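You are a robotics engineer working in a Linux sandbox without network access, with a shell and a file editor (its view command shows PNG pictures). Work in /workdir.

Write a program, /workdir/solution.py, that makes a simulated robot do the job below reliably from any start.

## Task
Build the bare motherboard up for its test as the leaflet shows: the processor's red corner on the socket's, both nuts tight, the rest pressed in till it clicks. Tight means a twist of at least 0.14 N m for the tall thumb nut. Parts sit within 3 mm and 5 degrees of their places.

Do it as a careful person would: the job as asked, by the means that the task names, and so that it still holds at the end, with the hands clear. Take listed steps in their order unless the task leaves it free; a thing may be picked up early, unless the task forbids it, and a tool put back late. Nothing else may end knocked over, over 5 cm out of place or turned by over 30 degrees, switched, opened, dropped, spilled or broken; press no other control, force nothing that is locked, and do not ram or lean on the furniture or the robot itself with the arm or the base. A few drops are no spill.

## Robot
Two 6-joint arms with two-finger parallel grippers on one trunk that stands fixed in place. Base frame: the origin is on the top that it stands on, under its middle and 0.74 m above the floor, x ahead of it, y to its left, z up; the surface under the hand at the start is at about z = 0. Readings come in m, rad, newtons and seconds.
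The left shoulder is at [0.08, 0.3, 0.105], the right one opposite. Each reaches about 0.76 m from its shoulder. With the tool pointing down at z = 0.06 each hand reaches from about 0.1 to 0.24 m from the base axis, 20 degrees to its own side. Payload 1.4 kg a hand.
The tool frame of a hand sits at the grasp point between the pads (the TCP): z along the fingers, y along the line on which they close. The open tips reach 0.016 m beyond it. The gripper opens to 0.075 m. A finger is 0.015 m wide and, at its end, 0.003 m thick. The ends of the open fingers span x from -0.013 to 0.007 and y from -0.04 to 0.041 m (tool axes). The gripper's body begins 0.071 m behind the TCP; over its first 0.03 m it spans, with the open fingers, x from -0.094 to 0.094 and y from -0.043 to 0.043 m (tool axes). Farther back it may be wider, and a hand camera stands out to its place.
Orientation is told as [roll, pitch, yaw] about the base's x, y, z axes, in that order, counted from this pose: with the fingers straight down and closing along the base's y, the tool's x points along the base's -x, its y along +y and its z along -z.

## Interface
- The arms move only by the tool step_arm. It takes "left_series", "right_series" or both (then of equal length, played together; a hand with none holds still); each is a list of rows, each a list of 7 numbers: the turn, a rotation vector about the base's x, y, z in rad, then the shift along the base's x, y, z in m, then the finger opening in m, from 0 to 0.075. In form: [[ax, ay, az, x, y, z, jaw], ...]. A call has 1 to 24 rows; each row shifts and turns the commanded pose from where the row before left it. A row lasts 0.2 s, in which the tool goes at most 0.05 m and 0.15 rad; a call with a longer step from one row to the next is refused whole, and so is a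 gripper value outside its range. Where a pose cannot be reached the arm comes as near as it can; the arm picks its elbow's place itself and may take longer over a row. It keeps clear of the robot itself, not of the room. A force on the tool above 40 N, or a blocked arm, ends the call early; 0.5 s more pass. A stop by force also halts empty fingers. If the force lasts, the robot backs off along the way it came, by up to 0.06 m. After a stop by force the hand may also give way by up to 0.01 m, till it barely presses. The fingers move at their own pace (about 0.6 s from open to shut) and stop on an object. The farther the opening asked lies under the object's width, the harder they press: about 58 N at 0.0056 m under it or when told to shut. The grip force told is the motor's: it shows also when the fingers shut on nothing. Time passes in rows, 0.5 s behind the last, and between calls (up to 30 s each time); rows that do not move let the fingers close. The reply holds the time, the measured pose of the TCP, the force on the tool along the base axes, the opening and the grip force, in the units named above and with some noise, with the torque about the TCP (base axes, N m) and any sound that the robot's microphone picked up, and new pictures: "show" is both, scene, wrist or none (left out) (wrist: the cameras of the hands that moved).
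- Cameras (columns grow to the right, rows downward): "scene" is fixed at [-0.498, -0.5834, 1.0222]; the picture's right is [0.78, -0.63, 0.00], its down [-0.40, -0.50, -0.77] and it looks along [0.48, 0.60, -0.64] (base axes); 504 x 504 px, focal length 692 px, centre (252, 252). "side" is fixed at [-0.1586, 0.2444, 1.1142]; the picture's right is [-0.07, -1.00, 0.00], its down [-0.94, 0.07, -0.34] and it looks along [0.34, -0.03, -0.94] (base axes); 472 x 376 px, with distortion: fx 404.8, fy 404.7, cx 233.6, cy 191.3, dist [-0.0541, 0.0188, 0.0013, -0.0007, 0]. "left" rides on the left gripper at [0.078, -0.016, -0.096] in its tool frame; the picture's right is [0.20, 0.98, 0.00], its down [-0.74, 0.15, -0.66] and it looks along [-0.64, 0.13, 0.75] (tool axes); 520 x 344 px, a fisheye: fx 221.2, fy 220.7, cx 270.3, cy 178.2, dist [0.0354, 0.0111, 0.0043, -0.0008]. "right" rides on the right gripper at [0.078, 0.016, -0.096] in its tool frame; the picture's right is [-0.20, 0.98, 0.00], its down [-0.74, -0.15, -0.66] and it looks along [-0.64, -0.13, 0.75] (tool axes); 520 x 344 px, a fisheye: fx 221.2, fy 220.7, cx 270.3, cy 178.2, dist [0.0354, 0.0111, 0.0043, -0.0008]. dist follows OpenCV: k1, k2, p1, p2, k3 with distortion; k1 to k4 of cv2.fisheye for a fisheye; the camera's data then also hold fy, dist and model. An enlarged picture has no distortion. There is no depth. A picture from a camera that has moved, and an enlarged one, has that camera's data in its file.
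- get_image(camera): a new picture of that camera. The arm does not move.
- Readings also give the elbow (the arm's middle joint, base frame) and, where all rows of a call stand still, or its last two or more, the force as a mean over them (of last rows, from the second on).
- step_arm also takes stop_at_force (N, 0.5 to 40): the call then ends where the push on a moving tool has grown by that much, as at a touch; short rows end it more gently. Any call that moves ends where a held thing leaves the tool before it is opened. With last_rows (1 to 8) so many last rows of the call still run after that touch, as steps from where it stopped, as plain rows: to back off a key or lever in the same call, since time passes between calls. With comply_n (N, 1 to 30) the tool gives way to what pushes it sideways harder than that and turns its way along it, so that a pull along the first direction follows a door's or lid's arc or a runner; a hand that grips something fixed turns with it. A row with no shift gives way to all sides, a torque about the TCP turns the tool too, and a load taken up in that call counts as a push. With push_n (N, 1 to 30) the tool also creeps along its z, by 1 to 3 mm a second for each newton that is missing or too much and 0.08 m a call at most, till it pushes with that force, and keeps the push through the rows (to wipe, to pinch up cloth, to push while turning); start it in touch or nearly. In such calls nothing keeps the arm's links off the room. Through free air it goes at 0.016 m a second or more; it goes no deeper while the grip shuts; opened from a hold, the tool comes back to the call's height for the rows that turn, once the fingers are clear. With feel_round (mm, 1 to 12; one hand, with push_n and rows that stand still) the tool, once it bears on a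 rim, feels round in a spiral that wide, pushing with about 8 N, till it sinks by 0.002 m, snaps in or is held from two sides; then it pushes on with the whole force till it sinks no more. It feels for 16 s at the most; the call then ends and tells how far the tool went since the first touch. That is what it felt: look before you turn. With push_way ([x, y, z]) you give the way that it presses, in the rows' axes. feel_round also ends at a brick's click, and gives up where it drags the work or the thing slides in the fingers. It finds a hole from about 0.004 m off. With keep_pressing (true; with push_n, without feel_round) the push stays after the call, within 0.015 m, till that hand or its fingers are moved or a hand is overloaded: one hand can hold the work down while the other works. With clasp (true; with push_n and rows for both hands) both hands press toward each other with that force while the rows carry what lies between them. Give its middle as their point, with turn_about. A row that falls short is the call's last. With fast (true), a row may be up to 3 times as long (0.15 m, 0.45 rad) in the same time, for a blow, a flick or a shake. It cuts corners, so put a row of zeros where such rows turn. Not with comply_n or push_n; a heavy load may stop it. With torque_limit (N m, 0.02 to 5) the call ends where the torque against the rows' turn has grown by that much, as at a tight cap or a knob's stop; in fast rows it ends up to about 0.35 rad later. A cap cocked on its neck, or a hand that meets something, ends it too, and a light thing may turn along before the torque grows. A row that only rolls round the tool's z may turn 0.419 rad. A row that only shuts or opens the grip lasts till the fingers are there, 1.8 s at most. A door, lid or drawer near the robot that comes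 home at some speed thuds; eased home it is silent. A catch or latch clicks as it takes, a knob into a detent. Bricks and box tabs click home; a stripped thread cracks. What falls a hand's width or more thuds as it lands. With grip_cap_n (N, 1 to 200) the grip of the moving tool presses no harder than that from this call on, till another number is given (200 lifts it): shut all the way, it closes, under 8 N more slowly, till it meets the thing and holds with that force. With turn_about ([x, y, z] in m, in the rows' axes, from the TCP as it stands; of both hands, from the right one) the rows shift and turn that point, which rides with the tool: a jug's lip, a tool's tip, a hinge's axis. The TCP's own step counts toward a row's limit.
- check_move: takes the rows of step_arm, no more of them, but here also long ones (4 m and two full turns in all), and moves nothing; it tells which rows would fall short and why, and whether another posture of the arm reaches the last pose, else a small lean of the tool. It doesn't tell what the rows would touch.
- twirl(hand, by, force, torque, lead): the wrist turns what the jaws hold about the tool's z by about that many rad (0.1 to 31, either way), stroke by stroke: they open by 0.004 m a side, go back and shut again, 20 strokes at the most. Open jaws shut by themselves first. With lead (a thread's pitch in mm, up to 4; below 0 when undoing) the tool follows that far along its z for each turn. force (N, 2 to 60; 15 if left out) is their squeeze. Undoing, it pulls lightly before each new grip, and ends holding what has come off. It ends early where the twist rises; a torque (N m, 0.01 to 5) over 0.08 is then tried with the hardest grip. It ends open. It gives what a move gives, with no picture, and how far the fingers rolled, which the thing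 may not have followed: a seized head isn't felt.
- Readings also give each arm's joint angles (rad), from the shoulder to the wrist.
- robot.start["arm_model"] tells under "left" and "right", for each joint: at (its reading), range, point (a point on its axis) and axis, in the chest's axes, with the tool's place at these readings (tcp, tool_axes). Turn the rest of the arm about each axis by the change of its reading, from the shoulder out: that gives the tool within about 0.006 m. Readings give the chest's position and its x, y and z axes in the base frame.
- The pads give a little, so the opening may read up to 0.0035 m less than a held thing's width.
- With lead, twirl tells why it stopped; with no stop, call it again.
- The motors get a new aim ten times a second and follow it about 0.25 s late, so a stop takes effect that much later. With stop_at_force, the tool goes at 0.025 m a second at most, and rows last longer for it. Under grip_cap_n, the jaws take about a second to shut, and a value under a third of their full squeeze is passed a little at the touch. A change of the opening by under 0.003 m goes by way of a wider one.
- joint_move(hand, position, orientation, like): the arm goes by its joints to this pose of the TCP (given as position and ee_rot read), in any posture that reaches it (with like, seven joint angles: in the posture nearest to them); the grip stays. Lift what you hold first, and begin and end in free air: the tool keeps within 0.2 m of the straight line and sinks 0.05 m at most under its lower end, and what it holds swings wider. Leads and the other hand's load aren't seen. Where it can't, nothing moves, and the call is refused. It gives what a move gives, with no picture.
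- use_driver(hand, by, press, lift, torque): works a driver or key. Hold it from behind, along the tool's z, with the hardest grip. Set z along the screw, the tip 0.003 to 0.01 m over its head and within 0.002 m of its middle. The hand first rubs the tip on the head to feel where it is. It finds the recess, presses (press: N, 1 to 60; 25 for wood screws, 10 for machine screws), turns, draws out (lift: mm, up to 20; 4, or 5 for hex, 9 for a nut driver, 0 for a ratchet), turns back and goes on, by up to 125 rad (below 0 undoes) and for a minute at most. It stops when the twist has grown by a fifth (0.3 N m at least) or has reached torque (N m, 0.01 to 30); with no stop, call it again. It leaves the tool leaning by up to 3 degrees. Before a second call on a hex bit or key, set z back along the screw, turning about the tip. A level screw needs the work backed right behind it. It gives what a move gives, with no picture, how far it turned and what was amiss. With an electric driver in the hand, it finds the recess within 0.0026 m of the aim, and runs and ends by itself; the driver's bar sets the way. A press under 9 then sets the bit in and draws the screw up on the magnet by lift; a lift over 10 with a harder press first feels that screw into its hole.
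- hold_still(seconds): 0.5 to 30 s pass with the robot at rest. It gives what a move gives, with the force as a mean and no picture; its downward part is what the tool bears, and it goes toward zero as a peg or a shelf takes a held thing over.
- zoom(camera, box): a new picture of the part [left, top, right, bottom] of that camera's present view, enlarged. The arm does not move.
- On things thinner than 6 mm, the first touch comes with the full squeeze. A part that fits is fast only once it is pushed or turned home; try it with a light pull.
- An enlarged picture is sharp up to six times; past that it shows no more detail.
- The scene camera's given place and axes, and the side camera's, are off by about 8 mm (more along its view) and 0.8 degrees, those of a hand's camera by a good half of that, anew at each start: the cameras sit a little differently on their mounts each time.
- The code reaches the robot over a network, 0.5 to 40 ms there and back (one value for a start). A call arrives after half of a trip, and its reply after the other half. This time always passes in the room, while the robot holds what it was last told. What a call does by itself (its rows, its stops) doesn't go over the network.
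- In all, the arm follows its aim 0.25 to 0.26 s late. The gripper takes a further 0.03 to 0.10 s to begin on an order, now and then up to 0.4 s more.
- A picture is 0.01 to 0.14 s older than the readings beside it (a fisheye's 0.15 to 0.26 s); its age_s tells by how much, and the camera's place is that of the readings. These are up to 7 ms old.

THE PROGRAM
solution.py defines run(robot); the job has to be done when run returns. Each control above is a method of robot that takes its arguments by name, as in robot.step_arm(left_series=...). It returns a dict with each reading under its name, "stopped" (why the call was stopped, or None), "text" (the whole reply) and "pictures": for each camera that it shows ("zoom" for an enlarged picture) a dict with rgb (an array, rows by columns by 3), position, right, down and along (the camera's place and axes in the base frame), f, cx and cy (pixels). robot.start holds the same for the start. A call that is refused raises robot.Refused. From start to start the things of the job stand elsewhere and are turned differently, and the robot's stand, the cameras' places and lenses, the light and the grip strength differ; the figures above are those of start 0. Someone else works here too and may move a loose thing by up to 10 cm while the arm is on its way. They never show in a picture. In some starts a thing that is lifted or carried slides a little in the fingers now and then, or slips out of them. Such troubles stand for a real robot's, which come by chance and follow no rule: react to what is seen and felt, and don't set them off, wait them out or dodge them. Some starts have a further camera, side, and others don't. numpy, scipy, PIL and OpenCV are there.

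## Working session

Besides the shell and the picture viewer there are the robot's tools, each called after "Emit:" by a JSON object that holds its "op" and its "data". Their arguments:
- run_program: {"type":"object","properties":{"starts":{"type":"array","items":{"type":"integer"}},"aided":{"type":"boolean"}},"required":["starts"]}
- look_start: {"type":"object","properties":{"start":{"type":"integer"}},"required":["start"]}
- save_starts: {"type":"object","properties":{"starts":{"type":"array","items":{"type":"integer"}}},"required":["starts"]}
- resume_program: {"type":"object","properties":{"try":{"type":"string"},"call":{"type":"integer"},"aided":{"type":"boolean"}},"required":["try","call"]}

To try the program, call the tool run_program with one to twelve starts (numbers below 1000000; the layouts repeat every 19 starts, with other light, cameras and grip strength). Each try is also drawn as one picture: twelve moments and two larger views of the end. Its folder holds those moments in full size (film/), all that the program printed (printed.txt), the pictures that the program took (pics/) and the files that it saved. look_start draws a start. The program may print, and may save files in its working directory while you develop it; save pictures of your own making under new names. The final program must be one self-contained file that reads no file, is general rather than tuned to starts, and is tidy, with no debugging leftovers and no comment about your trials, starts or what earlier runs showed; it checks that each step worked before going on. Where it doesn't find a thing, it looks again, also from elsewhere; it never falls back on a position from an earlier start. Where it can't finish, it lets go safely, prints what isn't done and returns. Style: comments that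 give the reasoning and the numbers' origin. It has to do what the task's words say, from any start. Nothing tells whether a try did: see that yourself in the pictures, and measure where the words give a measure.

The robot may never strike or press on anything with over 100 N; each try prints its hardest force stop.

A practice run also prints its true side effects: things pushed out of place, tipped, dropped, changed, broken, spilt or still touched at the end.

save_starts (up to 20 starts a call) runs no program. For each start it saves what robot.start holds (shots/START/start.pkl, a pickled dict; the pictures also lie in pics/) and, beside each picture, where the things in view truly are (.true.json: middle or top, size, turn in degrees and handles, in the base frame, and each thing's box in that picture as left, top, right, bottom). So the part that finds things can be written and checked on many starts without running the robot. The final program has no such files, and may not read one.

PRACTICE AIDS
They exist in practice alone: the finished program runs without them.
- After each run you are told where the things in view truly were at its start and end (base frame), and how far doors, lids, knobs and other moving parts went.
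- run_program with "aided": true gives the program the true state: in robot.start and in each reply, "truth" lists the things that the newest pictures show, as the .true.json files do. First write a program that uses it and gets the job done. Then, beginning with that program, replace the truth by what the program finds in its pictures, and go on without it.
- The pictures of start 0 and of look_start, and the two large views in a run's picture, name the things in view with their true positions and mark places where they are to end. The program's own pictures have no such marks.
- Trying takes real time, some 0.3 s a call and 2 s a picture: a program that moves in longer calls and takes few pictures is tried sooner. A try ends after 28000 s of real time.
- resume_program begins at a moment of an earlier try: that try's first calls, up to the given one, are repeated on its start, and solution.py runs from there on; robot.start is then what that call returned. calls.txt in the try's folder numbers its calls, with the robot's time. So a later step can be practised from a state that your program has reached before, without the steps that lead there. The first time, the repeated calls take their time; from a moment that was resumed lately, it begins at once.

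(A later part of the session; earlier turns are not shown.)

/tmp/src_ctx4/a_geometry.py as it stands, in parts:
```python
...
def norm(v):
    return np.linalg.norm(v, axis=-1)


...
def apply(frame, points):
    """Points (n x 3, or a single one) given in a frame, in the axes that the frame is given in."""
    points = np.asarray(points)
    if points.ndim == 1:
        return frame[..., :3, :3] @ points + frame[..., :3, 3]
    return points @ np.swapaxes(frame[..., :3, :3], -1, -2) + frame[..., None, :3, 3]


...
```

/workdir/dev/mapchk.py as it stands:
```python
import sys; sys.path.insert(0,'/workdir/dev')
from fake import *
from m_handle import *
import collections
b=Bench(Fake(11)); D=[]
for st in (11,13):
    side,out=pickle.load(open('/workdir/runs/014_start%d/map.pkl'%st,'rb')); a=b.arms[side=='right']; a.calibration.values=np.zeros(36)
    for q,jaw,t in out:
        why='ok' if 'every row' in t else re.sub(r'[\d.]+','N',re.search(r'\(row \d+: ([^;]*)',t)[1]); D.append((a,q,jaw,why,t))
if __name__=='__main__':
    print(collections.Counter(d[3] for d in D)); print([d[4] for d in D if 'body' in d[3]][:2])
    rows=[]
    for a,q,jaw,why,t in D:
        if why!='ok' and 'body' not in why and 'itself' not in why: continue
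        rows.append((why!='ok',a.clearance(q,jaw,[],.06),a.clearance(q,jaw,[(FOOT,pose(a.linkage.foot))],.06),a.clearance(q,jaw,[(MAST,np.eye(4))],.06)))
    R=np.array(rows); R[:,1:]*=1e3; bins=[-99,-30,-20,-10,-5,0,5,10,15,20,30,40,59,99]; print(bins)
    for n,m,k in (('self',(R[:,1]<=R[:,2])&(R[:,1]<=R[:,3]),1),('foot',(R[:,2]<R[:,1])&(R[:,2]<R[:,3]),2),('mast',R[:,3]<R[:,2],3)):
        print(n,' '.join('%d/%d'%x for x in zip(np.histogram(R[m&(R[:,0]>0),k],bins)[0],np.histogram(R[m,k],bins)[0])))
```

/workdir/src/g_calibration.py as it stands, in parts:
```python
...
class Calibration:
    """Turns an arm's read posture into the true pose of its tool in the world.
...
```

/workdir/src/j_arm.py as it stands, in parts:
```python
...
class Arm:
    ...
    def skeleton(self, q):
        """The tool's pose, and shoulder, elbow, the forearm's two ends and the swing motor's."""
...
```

```bash
cd /workdir; export OMP_NUM_THREADS=1; cat > /tmp/g.py <<'E'
import sys; sys.path.insert(0,'/workdir/dev')
from mapchk import *
off={'left':np.array([0,1,6,41,-15,5])*1e-3,'right':np.array([0,-1,6,41,24,-33])*1e-3}
y=np.array([d[3]!='ok' for d in D]); jaw=np.array([d[2] for d in D]); T=[];J=[]
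for a,q,*_ in D:
    c=a.calibration; c.values=Calibration.EXPECTED*1; c.values[1]=0; c.values[12:18]=off[a.side]; t,j=a.skeleton(q); T.append(t); J.append(j)
T=np.array(T); J=np.array(J)
BULK=np.array([(x,y,-58,26) for x in (-71,-8) for y in (-39,39)]+[(75,0,-105,25),(-44,0,-140,34),(0,0,-5,20)])*MM
mast=np.array([(0,0,15,45),(0,0,60,38)]+[(-9-k*10,0,100+30*k,27) for k in range(11)])*MM
LB=np.array([[max(1 - abs(at - k), 0) for k in range(6)] for at in (0,.2,.4,.6, 0.8, 1, 2, 2.25, 2.5)])
H=apply(T,BULK[:,:3]); feet=np.array([d[0].linkage.foot for d in D])
g1=(norm(H[:,:,None]-(LB@J)[:,None])-BULK[:,3,None]-.042).min((1,2))
g2=(norm(H[:,:,None]-mast[:,:3])-BULK[:,3,None]-mast[:,3]).min((1,2))
g3=(norm(H-(feet-.05*Z)[:,None])-BULK[:,3]-.05).min(1)
m=np.min([g1,g2,g3],0)*1e3; bins=[-199,-20,-10,-5,0,5,10,15,20,30,40,199]; print(bins)
print(' '.join('%d/%d'%x for x in zip(np.histogram(m[y],bins)[0],np.histogram(m,bins)[0])))
for k in np.flatnonzero(y&(m>18))[:22]: print(np.round(D[k][1],2),(T[k,:3,3]*1e3).astype(int),jaw[k],int(g1[k]*1e3),int(g2[k]*1e3),re.findall(r'short: ([^(]*).*short by ([\d.]+)',D[k][4]))
E
python3 /tmp/g.py
```

```text
[-199, -20, -10, -5, 0, 5, 10, 15, 20, 30, 40, 199]
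1153/1164 284/322 112/144 98/181 63/158 46/139 25/148 11/117 23/229 8/166 4/232
[-1.79 -0.65  2.42  1.19 -0.49 -1.78] [ 68 148  24] 0.02 20 71 [('row 4 ', '0.028')]
[ 1.38  0.01  2.07  1.5   0.09 -0.6 ] [114 389  48] 0.02 23 345 [('row 4 ', '0.023')]
[ 1.33  0.19  1.98  1.67 -0.31 -1.52] [ 75 409  39] 0.02 33 355 [('row 4 ', '0.04')]
[-1.74  0.03  2.1   1.41 -0.11  0.53] [ 84 191  34] 0.06 28 47 [('row 4 ', '0.038')]
[-0.89  0.29  2.35  0.87  1.09 -1.01] [21 86 33] 0.02 82 29 [('row 4 ', '0.016')]
[ 0.78 -0.13  2.1   1.5  -0.32 -0.79] [111 386  52] 0.02 22 299 [('row 4 ', '0.016')]
[-1.4  -0.18  2.    0.93  0.19 -0.16] [67 43 62] 0.02 69 20 [('row 4 ', '0.005')]
[-1.85 -0.56  2.36  1.03  0.16  1.83] [ 24 106  32] 0.06 44 34 [('row 4 ', '0.018')]
[-1.92 -0.15  1.81  1.71 -0.33  0.33] [ 81 153 132] 0.02 44 46 [('row 4 ', '0.013')]
[-2.34  0.1   1.96  1.54 -0.74  0.72] [ 49  95 107] 0.02 73 19 [('row 4 ', '0.088')]
[-0.79 -0.2   2.17  1.4   0.33 -0.91] [ 79 160  57] 0.02 20 112 [('row 4 ', '0.011')]
[-1.83  0.58  1.31  1.02 -0.22  1.36] [  26 -137   11] 0.02 133 23 [('row 4 ', '0.006')]
[-0.47  0.21  2.05  1.55  0.2  -0.7 ] [112 207  46] 0.06 21 168 [('row 4 ', '0.007')]
[-1.55  0.77  0.89  1.49 -0.02 -1.16] [  33 -121   22] 0.02 107 46 [('row 4 ', '0.023')]
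[-1.47 -0.17  2.02  1.13 -0.05 -0.8 ] [59 87 47] 0.02 90 19 [('row 4 ', '0.004')]
[ 1.98 -0.29  2.11  1.19  0.18 -1.2 ] [ 51 -96  62] 0.06 70 20 [('row 4 ', '0.04')]
[ 1.99 -0.07  2.1   1.47  0.19 -1.29] [  78 -153   48] 0.02 37 51 [('row 4 ', '0.037')]
[ 1.91 -0.13  1.98  1.68  0.29 -0.92] [ 104 -167  105] 0.02 33 56 [('row 4 ', '0.006')]
[ 1.57  0.38  1.58  0.74 -0.23 -1.32] [ 68 131  13] 0.02 144 21 [('row 4 ', '0.007')]
[ 1.4   0.03  1.97  1.53 -0.06 -1.04] [ 115 -173   50] 0.06 45 57 [('row 4 ', '0.006')]
[ 1.54  0.88  0.72  1.71 -0.33 -1.17] [ 61 105  22] 0.02 91 45 [('row 4 ', '0.011')]
[ 1.2  -0.07  2.05  1.09 -0.48  0.8 ] [ 39 -75  52] 0.02 97 27 [('row 4 ', '0.009')]
```

```bash
cd /workdir; for d in runs/009_start{0,2,5,6,8,10,12} runs/011_start*; do echo $d $(grep -h 'yaws' $d/log.txt | cut -d' ' -f5,6); grep -h ' stroke ' $d/log.txt | sed 's/.*tq \[\([^]]*\)\].*/\1/' | python3 -c "
import sys,numpy as np
r=[list(map(float,l.split())) for l in sys.stdin]
print('  ',' | '.join(' '.join('%d'%x for x in a) for a in r[:12]))"; done; sed -n '/^def where/,/^def /p' dev/exp1.py | head -8; grep -h -E 'hover|down|3N|wiggle|push|snap' runs/008_start17/log.txt | cut -c1-120 | awk '{$2="";$3="";print}' | sed 's/f \[.*//' | head -70
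```

```text
runs/009_start0 left 29 left 29
   30 -20 60 70 | 90 40 40 20 | 70 110 50 60 | 50 50 20 50 | 80 50 60 -20 | 30 30 60 80 | 70 30 10 50 | 70 20 60 50 | 40 60 50 90 | 90 40 20 60 | 50 20 20 120 | 40 30 60 10
runs/009_start2
   
runs/009_start5 left 29 right 29
   60 60 90 -20 | 50 80 -10 70 | 80 60 70 90 | 30 60 90 50 | 90 70 90 20 | 40 50 70 40 | 60 90 70 40 | 70 30 20 60 | 80 50 10 50 | 60 0 80 80 | 60 70 90 90 | 90 50 40 80
runs/009_start6 left 29 right 14
   90 60 100 70 | 20 50 20 60 | 50 80 90 80 | 80 80 70 50 | 50 100 70 30 | 60 70 60 40 | 70 40 110 80 | 60 70 70 40 | 30 70 70 50 | 90 30 70 60 | 60 50 70 90 | 0 70 50 40
runs/009_start8 left 29 right 14
   70 120 70 80 | 70 100 50 80 | 40 50 40 110 | 90 70 50 60 | 80 80 50 50 | -50 70 90 70 | 100 80 50 30 | 90 40 70 100 | 80 60 100 80 | 60 50 50 130 | 40 50 70 60 | 50 30 70 40
runs/009_start10 left 29
   90 40 100 50 | 70 70 70 50 | 70 50 80 60 | 80 60 100 30 | 60 50 70 100 | 30 30 40 60 | 70 50 50 20 | 10 70 60 50 | 70 30 70 70 | 40 50 90 30 | 30 50 30 110 | 40 -20 -10 50
runs/009_start12
   
runs/011_start8
   70 70 90 30 100 50 20 | 110 90 60 60 70 60 30 | 60 40 60 60 20 40 90 | 70 50 -10 150 10 50 50 | 150 40 110 10 40 70 10 | 50 50 90 20 100 120 70 | 30 80 130 30 120 120 50 | 40 0 140 60 140 100 60 | -20 140 120 60 90 70 70 | 80 80 110 50 110 80 60
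def where(b,a,goal,tag):
    r=b.robot.last
    b.log(tag,step_between(goal,a.tool@a.hold)/MM,'F',r[a.side+'_force'],'op',a.opening/MM); pickle.dump((a.side,a.linkage.solve(a.aim)[0],a.q,a.linkage.chain(a.q),r[a.side+'_torque'],r[a.side+'_force']),open('stiff.pkl','ab'))
def do(b,th,t,seat):
#159   hover [-1.9 -3.4 2.2 0.2 0.5 4.2] F [0.9, 0.4, 0.7] op 12.9
#160   down [-2.8 -6. 0.8 0.2 -0.4 1.5] F [1.1, 1.1, 3.5] op 12.9
#161   3N [ 4.1 -2.2 -4. -0.2 1.3 1.2] F [0.0, -1.1, 1.2] op 12.9
#162   wiggle [ 2.1 0.2 -2.6 0.2 1.1 1.6] F [-3.9, -1.4, 1.2] op 12.9
#163   > step_arm {} heard: snap
#163   push8 [11.1 2.8 -0.5 0.1 2.4 -1.3] F [-0.4, -1.2, 5.7] op 12.9
#164   push14 [16. 8.9 -2.6 -0.9 3.2 -2.7] F [0.3, -0.9, 13.2] op 12.9
#165   push20 [19.9 11.4 -0.7 -2.8 4.4 -5.3] F [1.5, -2.6, 18.6] op 12.9
#166   push26 [25.9 10.6 1.8 -3.1 5.5 -8.3] F [1.1, -1.6, 23.1] op 12.9
#167   push32 [ 38.8 12.5 4.3 -3.2 7.4 -11.9] F [1.2, -2.3, 29.2] op 12.9
#168   push37 [ 44.8 16.1 4.3 -3.3 8.2 -13.2] F [-0.9, -2.6, 32.9] op 12.9
#201   hover [ 1.4 -0.5 1.2 -0.4 0.1 5. ] F [-0.5, 0.9, 0.0] op 30.9
#202   down [-0.5 -1.4 -1.2 -0.3 -0.2 1.4] F [0.6, 0.1, 2.3] op 30.9
#203   3N [-2.7 2.9 -1. -0. 1.2 1.7] F [-2.5, -1.6, 0.8] op 30.9
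#204   wiggle [-4.8 9.9 -2.9 -0.5 1.2 2.5] F [-1.7, 0.8, -1.1] op 30.9
#205   > step_arm {} heard: snap
#205   push8 [-4.8 7. -2.2 0.1 1.1 0.3] F [0.4, -1.9, 1.7] op 30.9
#206   push14 [-0.8 5. -0.2 0.5 1.8 -0.1] F [-0.5, -1.1, 9.9] op 30.9
#207   push20 [ 1.2 4.9 1.2 0.6 2. -0.7] F [-1.4, -0.6, 15.8] op 30.9
#208   push26 [ 3.2 2.9 2.2 0.8 2.3 -1.1] F [-0.1, -1.7, 23.5] op 30.9
#209   push32 [ 6. 11.8 1. -1.2 3. -3.1] F [-1.0, -2.1, 26.0] op 30.9
#210   push37 [ 8.8 18.8 0.9 -1.6 3.3 -4.8] F [0.7, -4.0, 32.0] op 30.9
#313   hover [-5.9 1.4 2.5 0.2 -0.5 13.3] F [0.2, -0.8, -0.8] op 15.6
#314   down [-8.2 -4.6 -3.3 1.5 0.1 8.6] F [0.8, -0.7, 5.8] op 15.6
#315   3N [-3.6 -6.3 0.2 1.4 0.5 8.7] F [1.7, -0.7, 3.5] op 15.6
#316   wiggle [27.3 28.8 5.3 -6.5 6.9 2.4] F [1.5, -1.2, -0.4] op 15.6
#366   hover [-0.2 4.6 -0.7 0.4 0.1 5.5] F [1.3, -1.4, 0.8] op 48.9
#367   down [-2.1 0.8 0.5 1.1 0. -0.2] F [-0.1, -0.1, 1.8] op 48.9
#368   3N [15.3 18. 5.5 -2. 3.1 -6.3] F [0.3, -0.4, -0.6] op 48.9
#369   wiggle [25.4 16.6 0.4 -2.2 5.4 -9.1] F [2.6, -1.9, 1.2] op 48.9
#370   push8 [ 40.8 35.1 2.1 -5.2 8.1 -15.7] F [0.4, -1.9, 2.1] op 48.9
#371   push14 [ 51.7 36.2 0.9 -6.2 8.7 -17.7] F [1.0, -0.1, 6.2] op 48.9
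#372   push20 [ 54.7 42.2 -4.1 -6.6 9.2 -18.5] F [-0.9, -0.9, 13.7] op 48.9
#373   push26 [ 59.8 42.3 -6.6 -7. 10.3 -19.3] F [0.6, 0.7, 18.2] op 48.9
#374   push32 [ 66.6 49.3 -8.1 -8.4 11.8 -21.4] F [0.0, -1.2, 23.2] op 48.9
#375   push37 [ 75.5 54.3 -10.6 -9. 13.2 -24.9] F [0.1, -1.6, 25.9] op 48.9
#415   hover [ 3.1 1.9 -0.3 -0.3 0.6 9.6] F [2.5, 5.4, 1.7] op 4.5
#416   down [ 3.1 2.8 -2.9 -1. -0.3 3.4] F [-0.4, -0.5, 1.8] op 4.5
#417   3N [-10.7 8.9 -1. -1.1 -0.8 3.4] F [1.9, 4.3, 3.9] op 4.5
#418   > step_arm {} heard: snap
#418   wiggle [-12.7 8. 0.1 -1.4 -1.7 1.7] F [-4.3, -6.9, -0.8] op 4.5
#419   push8 [-10.9 2.2 -0.6 -1. -2. 1.1] F [0.5, -1.0, 7.1] op 4.5
#420   push14 [-14.8 4.2 0.2 -1.1 -2.3 -0.1] F [-0.2, 0.2, 13.8] op 4.5
#421   push20 [-17.7 6.2 -1.6 -1.5 -2.6 -1. ] F [0.4, 1.0, 19.7] op 4.5
#422   push26 [-26.7 9.3 -0.9 -2.8 -5.3 -4.2] F [-0.6, 0.0, 24.9] op 4.5
#423   push32 [-33.6 12.4 -0.2 -3.2 -6.4 -8.8] F [-0.9, 3.5, 30.6] op 4.5
#478   hover [ 3.3 4. -1.6 0.2 -0.2 8.9] F [0.9, 1.2, 0.5] op 6.9
#479   down [ 1.6 -3.1 -1.8 0.8 -0.5 5.1] F [1.5, -1.5, 6.1] op 6.9
#480   3N [ 1.4 1.8 -0.8 -0.1 -0.7 5.1] F [-2.5, 2.5, 3.3] op 6.9
#481   wiggle [ 1.4 3.9 -2.5 0. -0.7 5. ] F [-1.6, 0.5, 3.4] op 6.9
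#482   push8 [ 3.4 5.2 -6. 0.5 -0.8 2.7] F [-0.2, -0.6, 6.3] op 6.9
#483   > step_arm {} heard: snap | stops so far: 1
#483   push14 [ 1.4 7.1 -5.9 0.1 -1.2 0.3] F [-0.4, -1.1, 13.1] op 6.9
#484   push20 [-0.5 5. -5.5 -0. -1.2 -0.8] F [0.2, -0.8, 20.9] op 6.9
#485   push26 [ 1.4 9.1 -5.6 -0.3 -1.2 -1.5] F [-2.3, -1.3, 25.3] op 6.9
#486   push32 [ 9. 19.1 -5.6 -2.1 0.2 -5.3] F [0.2, -0.8, 29.5] op 6.9
#487   push37 [10. 21.2 -5.6 -2.1 0.1 -6.2] F [-0.2, -0.1, 34.5] op 6.9
#523   hover [ 1.6 2.6 0.8 -0.3 -0. 9.1] F [-0.5, 0.7, -0.3] op 14.1
#524   down [-0.3 -2.3 -0.4 0.2 -0. 4.7] F [1.2, -0.7, 5.8] op 14.1
#525   3N [ 1.6 2.6 -0.2 -0.2 0.1 4.6] F [-3.7, 0.9, 3.1] op 14.1
#526   wiggle [ 9.6 7.6 -3.9 0.1 0.7 4.8] F [0.7, -0.9, 3.4] op 13.8
#527   push8 [ 7.6 7.7 -4.9 -0. 0.4 3.4] F [-0.9, 0.1, 7.5] op 13.8
#528   > step_arm {} heard: snap | stops so far: 1
#528   push14 [ 8.6 6.6 -5.9 -0.4 0.1 -0.3] F [-0.7, -0.1, 11.1] op 13.8
#529   push20 [ 6.7 5.7 -6. -0.4 -0.1 -1.3] F [0.2, -1.1, 21.8] op 13.8
#530   push26 [10.6 12.5 -5.8 -2.3 0.9 -3.6] F [-0.6, -0.9, 25.3] op 13.8
#531   push32 [14.5 19.3 -6.3 -3.2 1. -5.6] F [1.2, -0.9, 31.2] op 13.8
#532   push37 [13.5 20.3 -5.9 -3.2 0.8 -6.5] F [-0.7, -0.2, 35.0] op 13.8
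#570   hover [ 2.8 1.4 -3.4 -0.4 0.4 8.7] F [1.0, -0.1, 0.5] op 11.7
#571   > step_arm {} heard: snap | stops so far: 1
```

```bash
cd /workdir; wc -l src/*.py; cat src/a_geometry.py src/b_kinematics.py src/c_shapes.py
```

```text
  118 src/a_geometry.py
   83 src/b_kinematics.py
  194 src/c_shapes.py
   76 src/d_station.py
   64 src/e_hand.py
  160 src/f_parts.py
   94 src/g_calibration.py
  129 src/h_edges.py
  256 src/i_search.py
  287 src/j_arm.py
  116 src/k_bench.py
  158 src/l_plan.py
   99 src/m_handle.py
 1834 total
import itertools
import re

import cv2
import numpy as np
from scipy.spatial.transform import Rotation

MM = 1e-3
DEG = np.pi / 180
X, Y, Z = np.eye(3)


# ---------------------------------------------------------------------------------------------
# Geometry. A pose is a 4 x 4 matrix; most functions also take stacks of them.
# ---------------------------------------------------------------------------------------------

def norm(v):
    return np.linalg.norm(v, axis=-1)


def unit(v):
    v = np.asarray(v, float)
    return v / np.maximum(norm(v), 1e-12)[..., None]


def dot(a, b):
    return np.einsum('...i,...i->...', a, b)


def wrap(angle):
    return (angle + np.pi) % (2 * np.pi) - np.pi


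def rot(vector):
    """Rotation matrices of rotation vectors."""
    vector = np.array(vector, float)
    return Rotation.from_rotvec(vector.reshape(-1, 3)).as_matrix().reshape(vector.shape + (3,))


def rotvec(matrix):
    """Rotation vectors of rotation matrices or poses."""
    matrix = np.array(matrix[..., :3, :3])
    return Rotation.from_matrix(matrix.reshape(-1, 3, 3)).as_rotvec().reshape(matrix.shape[:-1])


def pose(place=(0, 0, 0), turn=np.eye(3)):
    place, turn = np.asarray(place, float), np.asarray(turn, float)
    out = np.zeros(np.broadcast_shapes(place.shape[:-1], turn.shape[:-2]) + (4, 4))
    out[..., :3, :3], out[..., :3, 3], out[..., 3, 3] = turn, place, 1
    return out


def turned(vector):
    return pose(turn=rot(vector))


def inv(frame):
    back = np.swapaxes(frame[..., :3, :3], -1, -2)
    return pose(-np.einsum('...ij,...j->...i', back, frame[..., :3, 3]), back)


def apply(frame, points):
    """Points (n x 3, or a single one) given in a frame, in the axes that the frame is given in."""
    points = np.asarray(points)
    if points.ndim == 1:
        return frame[..., :3, :3] @ points + frame[..., :3, 3]
    return points @ np.swapaxes(frame[..., :3, :3], -1, -2) + frame[..., None, :3, 3]


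def shifted(frame, by):
    return pose(frame[..., :3, 3] + by, frame[..., :3, :3])


def nudged(frame, step):
    """The pose turned about its own origin by step[:3] and shifted by step[3:], in outer axes."""
    step = np.asarray(step, float)
    return pose(frame[..., :3, 3] + step[..., 3:], rot(step[..., :3]) @ frame[..., :3, :3])


def step_between(start, end):
    """The step that nudges one pose into another: also the form of a row of step_arm."""
    turn = rotvec(end[..., :3, :3] @ np.swapaxes(start[..., :3, :3], -1, -2))
    return np.concatenate([turn, end[..., :3, 3] - start[..., :3, 3]], axis=-1)


def gap_between(a, b):
    """Distance and angle between poses."""
    step = step_between(a, b)
    return norm(step[..., 3:]), norm(step[..., :3])


def facing(z):
    """Axes whose z points this way."""
    z = unit(z)
    x = unit(np.cross(z, np.eye(3)[np.argmin(np.abs(z), -1)]))
    return np.stack([x, np.cross(z, x), z], -1)


def around(points, reach):
    """Points that lie this far from the given ones along each axis."""
    return (np.reshape(points, (-1, 1, 3)) + reach * np.r_[np.eye(3), -np.eye(3)]).reshape(-1, 3)


def whitener(covariance):
    return np.linalg.inv(np.linalg.cholesky(covariance))


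def spread(turn, shift):
    """A covariance of a pose from the spreads of its turn and of its shift."""
    return np.diag(np.r_[turn * np.ones(3), shift * np.ones(3)] ** 2)


def carried(covariance, lever=np.zeros(3), turn=np.eye(3)):
    """A pose's covariance as it is for a point at this lever from its origin, in turned axes."""
    change = np.eye(6)
    change[3:, :3] = np.cross(lever, np.eye(3))
    change = np.kron(np.eye(2), turn) @ change
    return change @ covariance @ change.T
from a_geometry import *


# ---------------------------------------------------------------------------------------------
# Kinematics
# ---------------------------------------------------------------------------------------------

class Linkage:
    """One arm: a yaw joint, three pitch joints in an upright plane, a side swing and a roll.

    All lengths, signs and ranges are taken from the robot's own arm model. Postures are six
    angles with the same signs for both arms; zero swing means fingers in the arm's plane."""

    JOINTS = [0, 1, 3, 4, 5, 6]  # the third of the seven reported joints does not move

    def __init__(self, model, chest):
        points = np.array(model['point'])[self.JOINTS] + chest
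        axes = np.array(model['axis'])[self.JOINTS]
        tool = pose(np.array(model['tcp']) + chest, np.array(model['tool_axes']).T)
        wrist = points[4] + axes[4] * dot(points[5] - points[4], axes[4])
        self.foot = np.array([*points[0, :2], points[1, 2]])
        self.reach_out = norm(points[1] - self.foot)
        self.lengths = norm(np.diff([points[1], points[2], points[3], wrist], axis=0))
        self.wrist = apply(inv(tool), wrist) * [1, 0, 1]
        here = self.solve(tool)[0]
        self.signs = np.sign(dot(self.chain(here)[2], axes))
        self.zero = np.array(model['at'])[self.JOINTS] - self.signs * here
        ends = (np.array(model['range'])[self.JOINTS].T - self.zero) * self.signs
        self.low, self.high = ends.min(0), ends.max(0)
        # A straight elbow and a swing of a right angle are singular, so they count as ends too.
        self.low[2], self.low[4], self.high[4] = 0.25, -1.4, 1.4

    def chain(self, q):
        """Tool pose, and a point on and the direction of each joint's axis."""
        q = np.asarray(q, float)
        out = np.stack([np.cos(q[..., 0]), np.sin(q[..., 0]), 0 * q[..., 0]], -1)
        side = np.cross(Z, out)
        points = [self.foot + 0 * out, self.foot + self.reach_out * out]
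        pitches = np.cumsum(q[..., 1:4], axis=-1)
        for k, length in enumerate(self.lengths):
            link = np.sin(pitches[..., k, None]) * out + np.cos(pitches[..., k, None]) * Z
            points.append(points[-1] + length * link)
        swing_axis = np.cross(side, link)
        swing, roll = q[..., 4, None], q[..., 5, None]
        z = np.cos(swing) * link - np.sin(swing) * side
        x = np.cos(roll) * swing_axis + np.sin(roll) * np.cross(z, swing_axis)
        turn = np.stack([x, np.cross(z, x), z], -1)
        tool = pose(points[-1] - turn @ self.wrist, turn)
        axes = [Z + 0 * out, side, side, side, swing_axis, z]
        return tool, np.stack(points + [points[-1]], -2), np.stack(axes, -2)

    def tool(self, q):
        return self.chain(q)[0]

    def solve(self, tool):
        """The elbow-up posture of a tool pose, with the wrist outward, and whether there is one."""
        wrist = apply(tool, self.wrist) - self.foot
        yaw = np.arctan2(wrist[..., 1], wrist[..., 0])
        out = unit(wrist * [1, 1, 0])
        side = np.cross(Z, out)
        x, z = tool[..., :3, 0], tool[..., :3, 2]
        upper, fore, last = self.lengths
        swing_axis = unit(np.cross(side, z))
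        link = np.cross(swing_axis, side)
        span = wrist - last * link - self.reach_out * out
        cosine = (dot(span, span) - upper ** 2 - fore ** 2) / (2 * upper * fore)
        elbow = np.arccos(np.clip(cosine, -1, 1))
        shoulder = (np.arctan2(dot(span, out), span[..., 2])
                    - np.arctan2(fore * np.sin(elbow), upper + fore * np.cos(elbow)))
        pitch = wrap(np.arctan2(dot(link, out), link[..., 2]) - shoulder - elbow)
        swing = np.arctan2(-dot(z, side), dot(z, link))
        roll = np.arctan2(dot(x, np.cross(z, swing_axis)), dot(x, swing_axis))
        return np.stack([yaw, shoulder, elbow, pitch, swing, roll], -1), np.abs(cosine) < 1

    def room(self, q):
        """How far the joint nearest to its end is from it."""
        return np.minimum(q - self.low, self.high - q).min(-1)


def read_pose(reading, side):
    """The tool pose in a reply; its angles count from fingers down, closing along y."""
    turn = Rotation.from_euler('xyz', reading[side + '_ee_rot']).as_matrix()
    return pose(reading[side + '_position'], turn @ np.diag([-1.0, 1, -1]))
from b_kinematics import *
from scipy.spatial import ConvexHull


# ---------------------------------------------------------------------------------------------
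# Shapes: everything is built of convex solids. Sizes are given in mm and kept in m.
# ---------------------------------------------------------------------------------------------

COLOURS = ['mat', 'table', 'black', 'white', 'metal', 'red', 'gold', 'purple', 'green', 'blue',
           'other']
OTHER = COLOURS.index('other')


class Solid:
    """The convex hull of some corners. A fillet rounds its edges; `share` of them are looked for."""

    def __init__(self, corners, colour, fillet=0.0, share=1.0):
        self.corners = np.array(corners, float) * MM
        self.colour, self.fillet, self.share = COLOURS.index(colour), fillet * MM, share
        self.hull = ConvexHull(self.corners)
        self.planes = np.unique(self.hull.equations.round(9), axis=0)

    def edges(self):
        """Each edge's two ends and the normals of its two faces."""
        normals = self.hull.equations[:, :3]
        for face, others in enumerate(self.hull.neighbors):
            for k, other in enumerate(others):
                if face < other and normals[face] @ normals[other] < 0.9999:
                    ends = np.delete(self.hull.simplices[face], k)
                    yield self.corners[ends], normals[[face, other]]


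def box(x0, x1, y0, y1, z0, z1, colour, **more):
    return [Solid(list(itertools.product((x0, x1), (y0, y1), (z0, z1))), colour, **more)]


def block(x, y, length, width, z0, z1, colour, **more):
    return box(x - length / 2, x + length / 2, y - width / 2, y + width / 2, z0, z1, colour, **more)


def prism(outline, z0, z1, colour, **more):
    return [Solid([(x, y, z) for x, y in outline for z in (z0, z1)], colour, **more)]


def rod(x, y, diameter, z0, z1, colour, **more):
    angles = np.arange(20) * np.pi / 10
    ring = diameter / 2 * 1.008 * np.c_[np.cos(angles), np.sin(angles)]  # as large as the circle
    return prism(ring + [x, y], z0, z1, colour, **more)


def rim(x, y, length, width, wall, z0, z1, colour):
    """Four walls round an open rectangle of this outer size."""
    walls = []
    for way in (-1, 1):
        walls += block(x + way * (length - wall) / 2, y, wall, width, z0, z1, colour)
        walls += block(x, y + way * (width - wall) / 2, length - 2 * wall, wall, z0, z1, colour)
    return walls


class Shape:
    """A rigid set of solids, with points along its edges at the given spacing (mm)."""

    def __init__(self, solids, spacing=1.0):
        self.solids = solids
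        self.corners = np.concatenate([s.corners for s in solids])
        self.lows = np.array([s.corners.min(0) for s in solids], np.float32)
        self.highs = np.array([s.corners.max(0) for s in solids], np.float32)
        self.middle = (self.corners.min(0) + self.corners.max(0)) / 2
        self.half = self.corners.max(0) - self.middle
        self.radius = norm(self.corners - self.middle).max()
        self.colours = np.array([s.colour for s in solids])
        self.planes = np.tile([0, 0, 0, -1.0], (len(solids), max(len(s.planes) for s in solids), 1))
        for k, solid in enumerate(solids):
            self.planes[k, :len(solid.planes)] = solid.planes
        self.sample_edges(spacing * MM)

    def colour_at(self, points):
        """The colour of the solid that each point lies in, or -1 in the open."""
        found = np.full(len(points), -1)
        for solid, low, high in zip(self.solids, self.lows, self.highs):
            near = np.flatnonzero(((points > low) & (points < high)).all(1))
            inside = (points[near] @ solid.planes[:, :3].T + solid.planes[:, 3] < 0).all(1)
            found[near[inside]] = solid.colour
        return found

    def sample_edges(self, spacing):
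        rows = []
        for k, solid in enumerate(self.solids):
            for (a, b), normals in solid.edges():
                length = norm(b - a) - 2 * solid.fillet
                count = int(solid.share * length / spacing + 0.8)
                along = solid.fillet + (np.arange(count)[:, None] + 0.5) / max(count, 1) * length
                rest = np.r_[unit(b - a), normals.ravel(), solid.fillet, k]
                rows.append(np.c_[a + along * unit(b - a), np.tile(rest, (len(along), 1))])
        rows = np.random.default_rng(0).permutation(np.concatenate(rows))
        # An edge shows unless it is buried, or is a seam between flush solids of one colour.
        points, first, second = rows[:, :3], rows[:, 6:9], rows[:, 9:12]
        around = np.array([self.colour_at(points + 0.02 * MM * unit(a * first + b * second))
                           for a, b in ((1, 1), (1, -1), (-1, 1))])
        smooth = dot(first, second) > 0.8
        filled = (around >= 0).sum(0)
        seam = (filled == 1) & (around.max(0) == self.colours[rows[:, 13].astype(int)])
        keep = np.where(smooth, around[0] < 0, (filled < 3) & ~seam)
        rows = rows[keep]
        self.edge_points, self.edge_ways = rows[:, :3], rows[:, 3:6]
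        self.edge_normals = rows[:, 6:12].reshape(-1, 2, 3)
        self.edge_fillets, self.edge_solids = rows[:, 12], rows[:, 13].astype(int)
        self.edge_rounded = smooth[keep] | (self.edge_fillets > 0)

    def cast(self, eye, rays, margin=0.0):
        """After how many of its lengths each ray from the eye (in own axes) meets the solids, grown
        by the margin, and the colour that it meets."""
        pace = (1 / (rays + 1e-12)).astype(np.float32)
        lows, highs = np.float32(self.lows - margin - eye), np.float32(self.highs + margin - eye)
        enter, leave = np.float32(0), np.float32(np.inf)
        for k in range(3):
            a, b = lows[:, k] * pace[:, k, None], highs[:, k] * pace[:, k, None]
            enter, leave = np.maximum(enter, np.minimum(a, b)), np.minimum(leave, np.maximum(a, b))
        ray, solid = np.nonzero(enter < leave)
        depth = (margin - self.planes @ np.r_[eye, 1])[solid]
        climb = dot(self.planes[solid, :, :3], rays[ray, None]) + 1e-15
        enter = np.where(climb < 0, depth / climb, 0).max(1, initial=0)
        leave = np.where(climb > 0, depth / climb, np.inf).min(1, initial=np.inf)
        hits = np.flatnonzero(enter < leave)
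        hits = hits[np.argsort(-enter[hits])]  # so that the nearest is written last
        reach, colour = np.full(len(rays), np.inf), np.full(len(rays), -1)
        reach[ray[hits]], colour[ray[hits]] = enter[hits], self.colours[solid[hits]]
        return reach, colour

    def facing_edges(self, eye):
        """The edge points that face the eye: their numbers, places and which are on an outline."""
        sight = eye - self.edge_points
        faces = (dot(self.edge_normals, sight[:, None]) > 0).sum(1)
        index = np.flatnonzero((faces == 1) | ((faces == 2) & ~self.edge_rounded))
        corner = self.edge_normals[index].sum(1)
        graze = unit(np.cross(self.edge_ways[index], sight[index]))
        graze *= np.sign(dot(graze, corner))[:, None]
        points = self.edge_points[index] + self.edge_fillets[index, None] * (graze - corner)
        return index, points, faces[index] == 1

    def gaps(self, centres, radii, most):
        """How far balls (in own axes) are from the solids, up to `most`; negative inside."""
        gaps = np.full(len(centres), most)
        near = np.flatnonzero((np.abs(centres - self.middle) - self.half).max(1) < radii + most)
        points = centres[near].astype(np.float32)
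        squares = np.float32(0)
        for k in range(3):
            out = np.maximum(self.lows[:, k] - points[:, k, None], points[:, k, None] - self.highs[:, k])
            squares = squares + np.maximum(out, 0) ** 2
        ball, solid = np.nonzero(squares < (radii[near, None] + most) ** 2)
        # The distances from a solid's bounding box and from each of its faces are all too small,
        # so the largest of them is the best.
        boxed = np.sqrt(squares[ball, solid])
        ball, planes = near[ball], self.planes[solid]
        faced = (dot(planes[..., :3], centres[ball, None]) + planes[..., 3]).max(1, initial=-1)
        np.minimum.at(gaps, ball, np.where(faced > 0, np.maximum(boxed, faced), faced) - radii[ball])
        return gaps


def clearance(centres, radii, bodies, most=10 * MM):
    """For each set of balls, its least distance from the bodies, each a (shape, pose)."""
    radii = np.broadcast_to(radii, centres.shape[:-1])
    flat, flat_radii = centres.reshape(-1, 3), radii.ravel()
    gaps = np.full(len(flat), most)
    squares = dot(flat, flat)
    for shape, frame in bodies:
        middle = apply(frame, shape.middle)
        near = np.flatnonzero(squares - flat @ (2 * middle) + middle @ middle
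                              < (shape.radius + most + flat_radii) ** 2)
        if len(near):
            local = (flat[near] - frame[:3, 3]) @ frame[:3, :3]
            gaps[near] = np.minimum(gaps[near], shape.gaps(local, flat_radii[near], most))
    return gaps.reshape(radii.shape).min(-1)


def cast(eye, rays, bodies, margin=0.0):
    """As Shape.cast, for several bodies."""
    reach, colour = np.full(len(rays), np.inf), np.full(len(rays), -1)
    ways = unit(rays)
    for shape, frame in bodies:
        middle = apply(frame, shape.middle) - eye
        near = np.flatnonzero(middle @ middle - np.maximum(ways @ middle, 0) ** 2
                              < (shape.radius + margin) ** 2)
        for first in range(0, len(near), 4000):
            some = near[first:first + 4000]
            met, paint = shape.cast(apply(inv(frame), eye), rays[some] @ frame[:3, :3], margin)
            colour[some] = np.where(met < reach[some], paint, colour[some])
            reach[some] = np.minimum(met, reach[some])
    return reach, colour


def hidden(points, eye, bodies, margin=-0.04 * MM):
    """Which points the bodies, grown by the margin, hide from the eye."""
    return cast(eye, points - eye, bodies, margin)[0] < 1
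```

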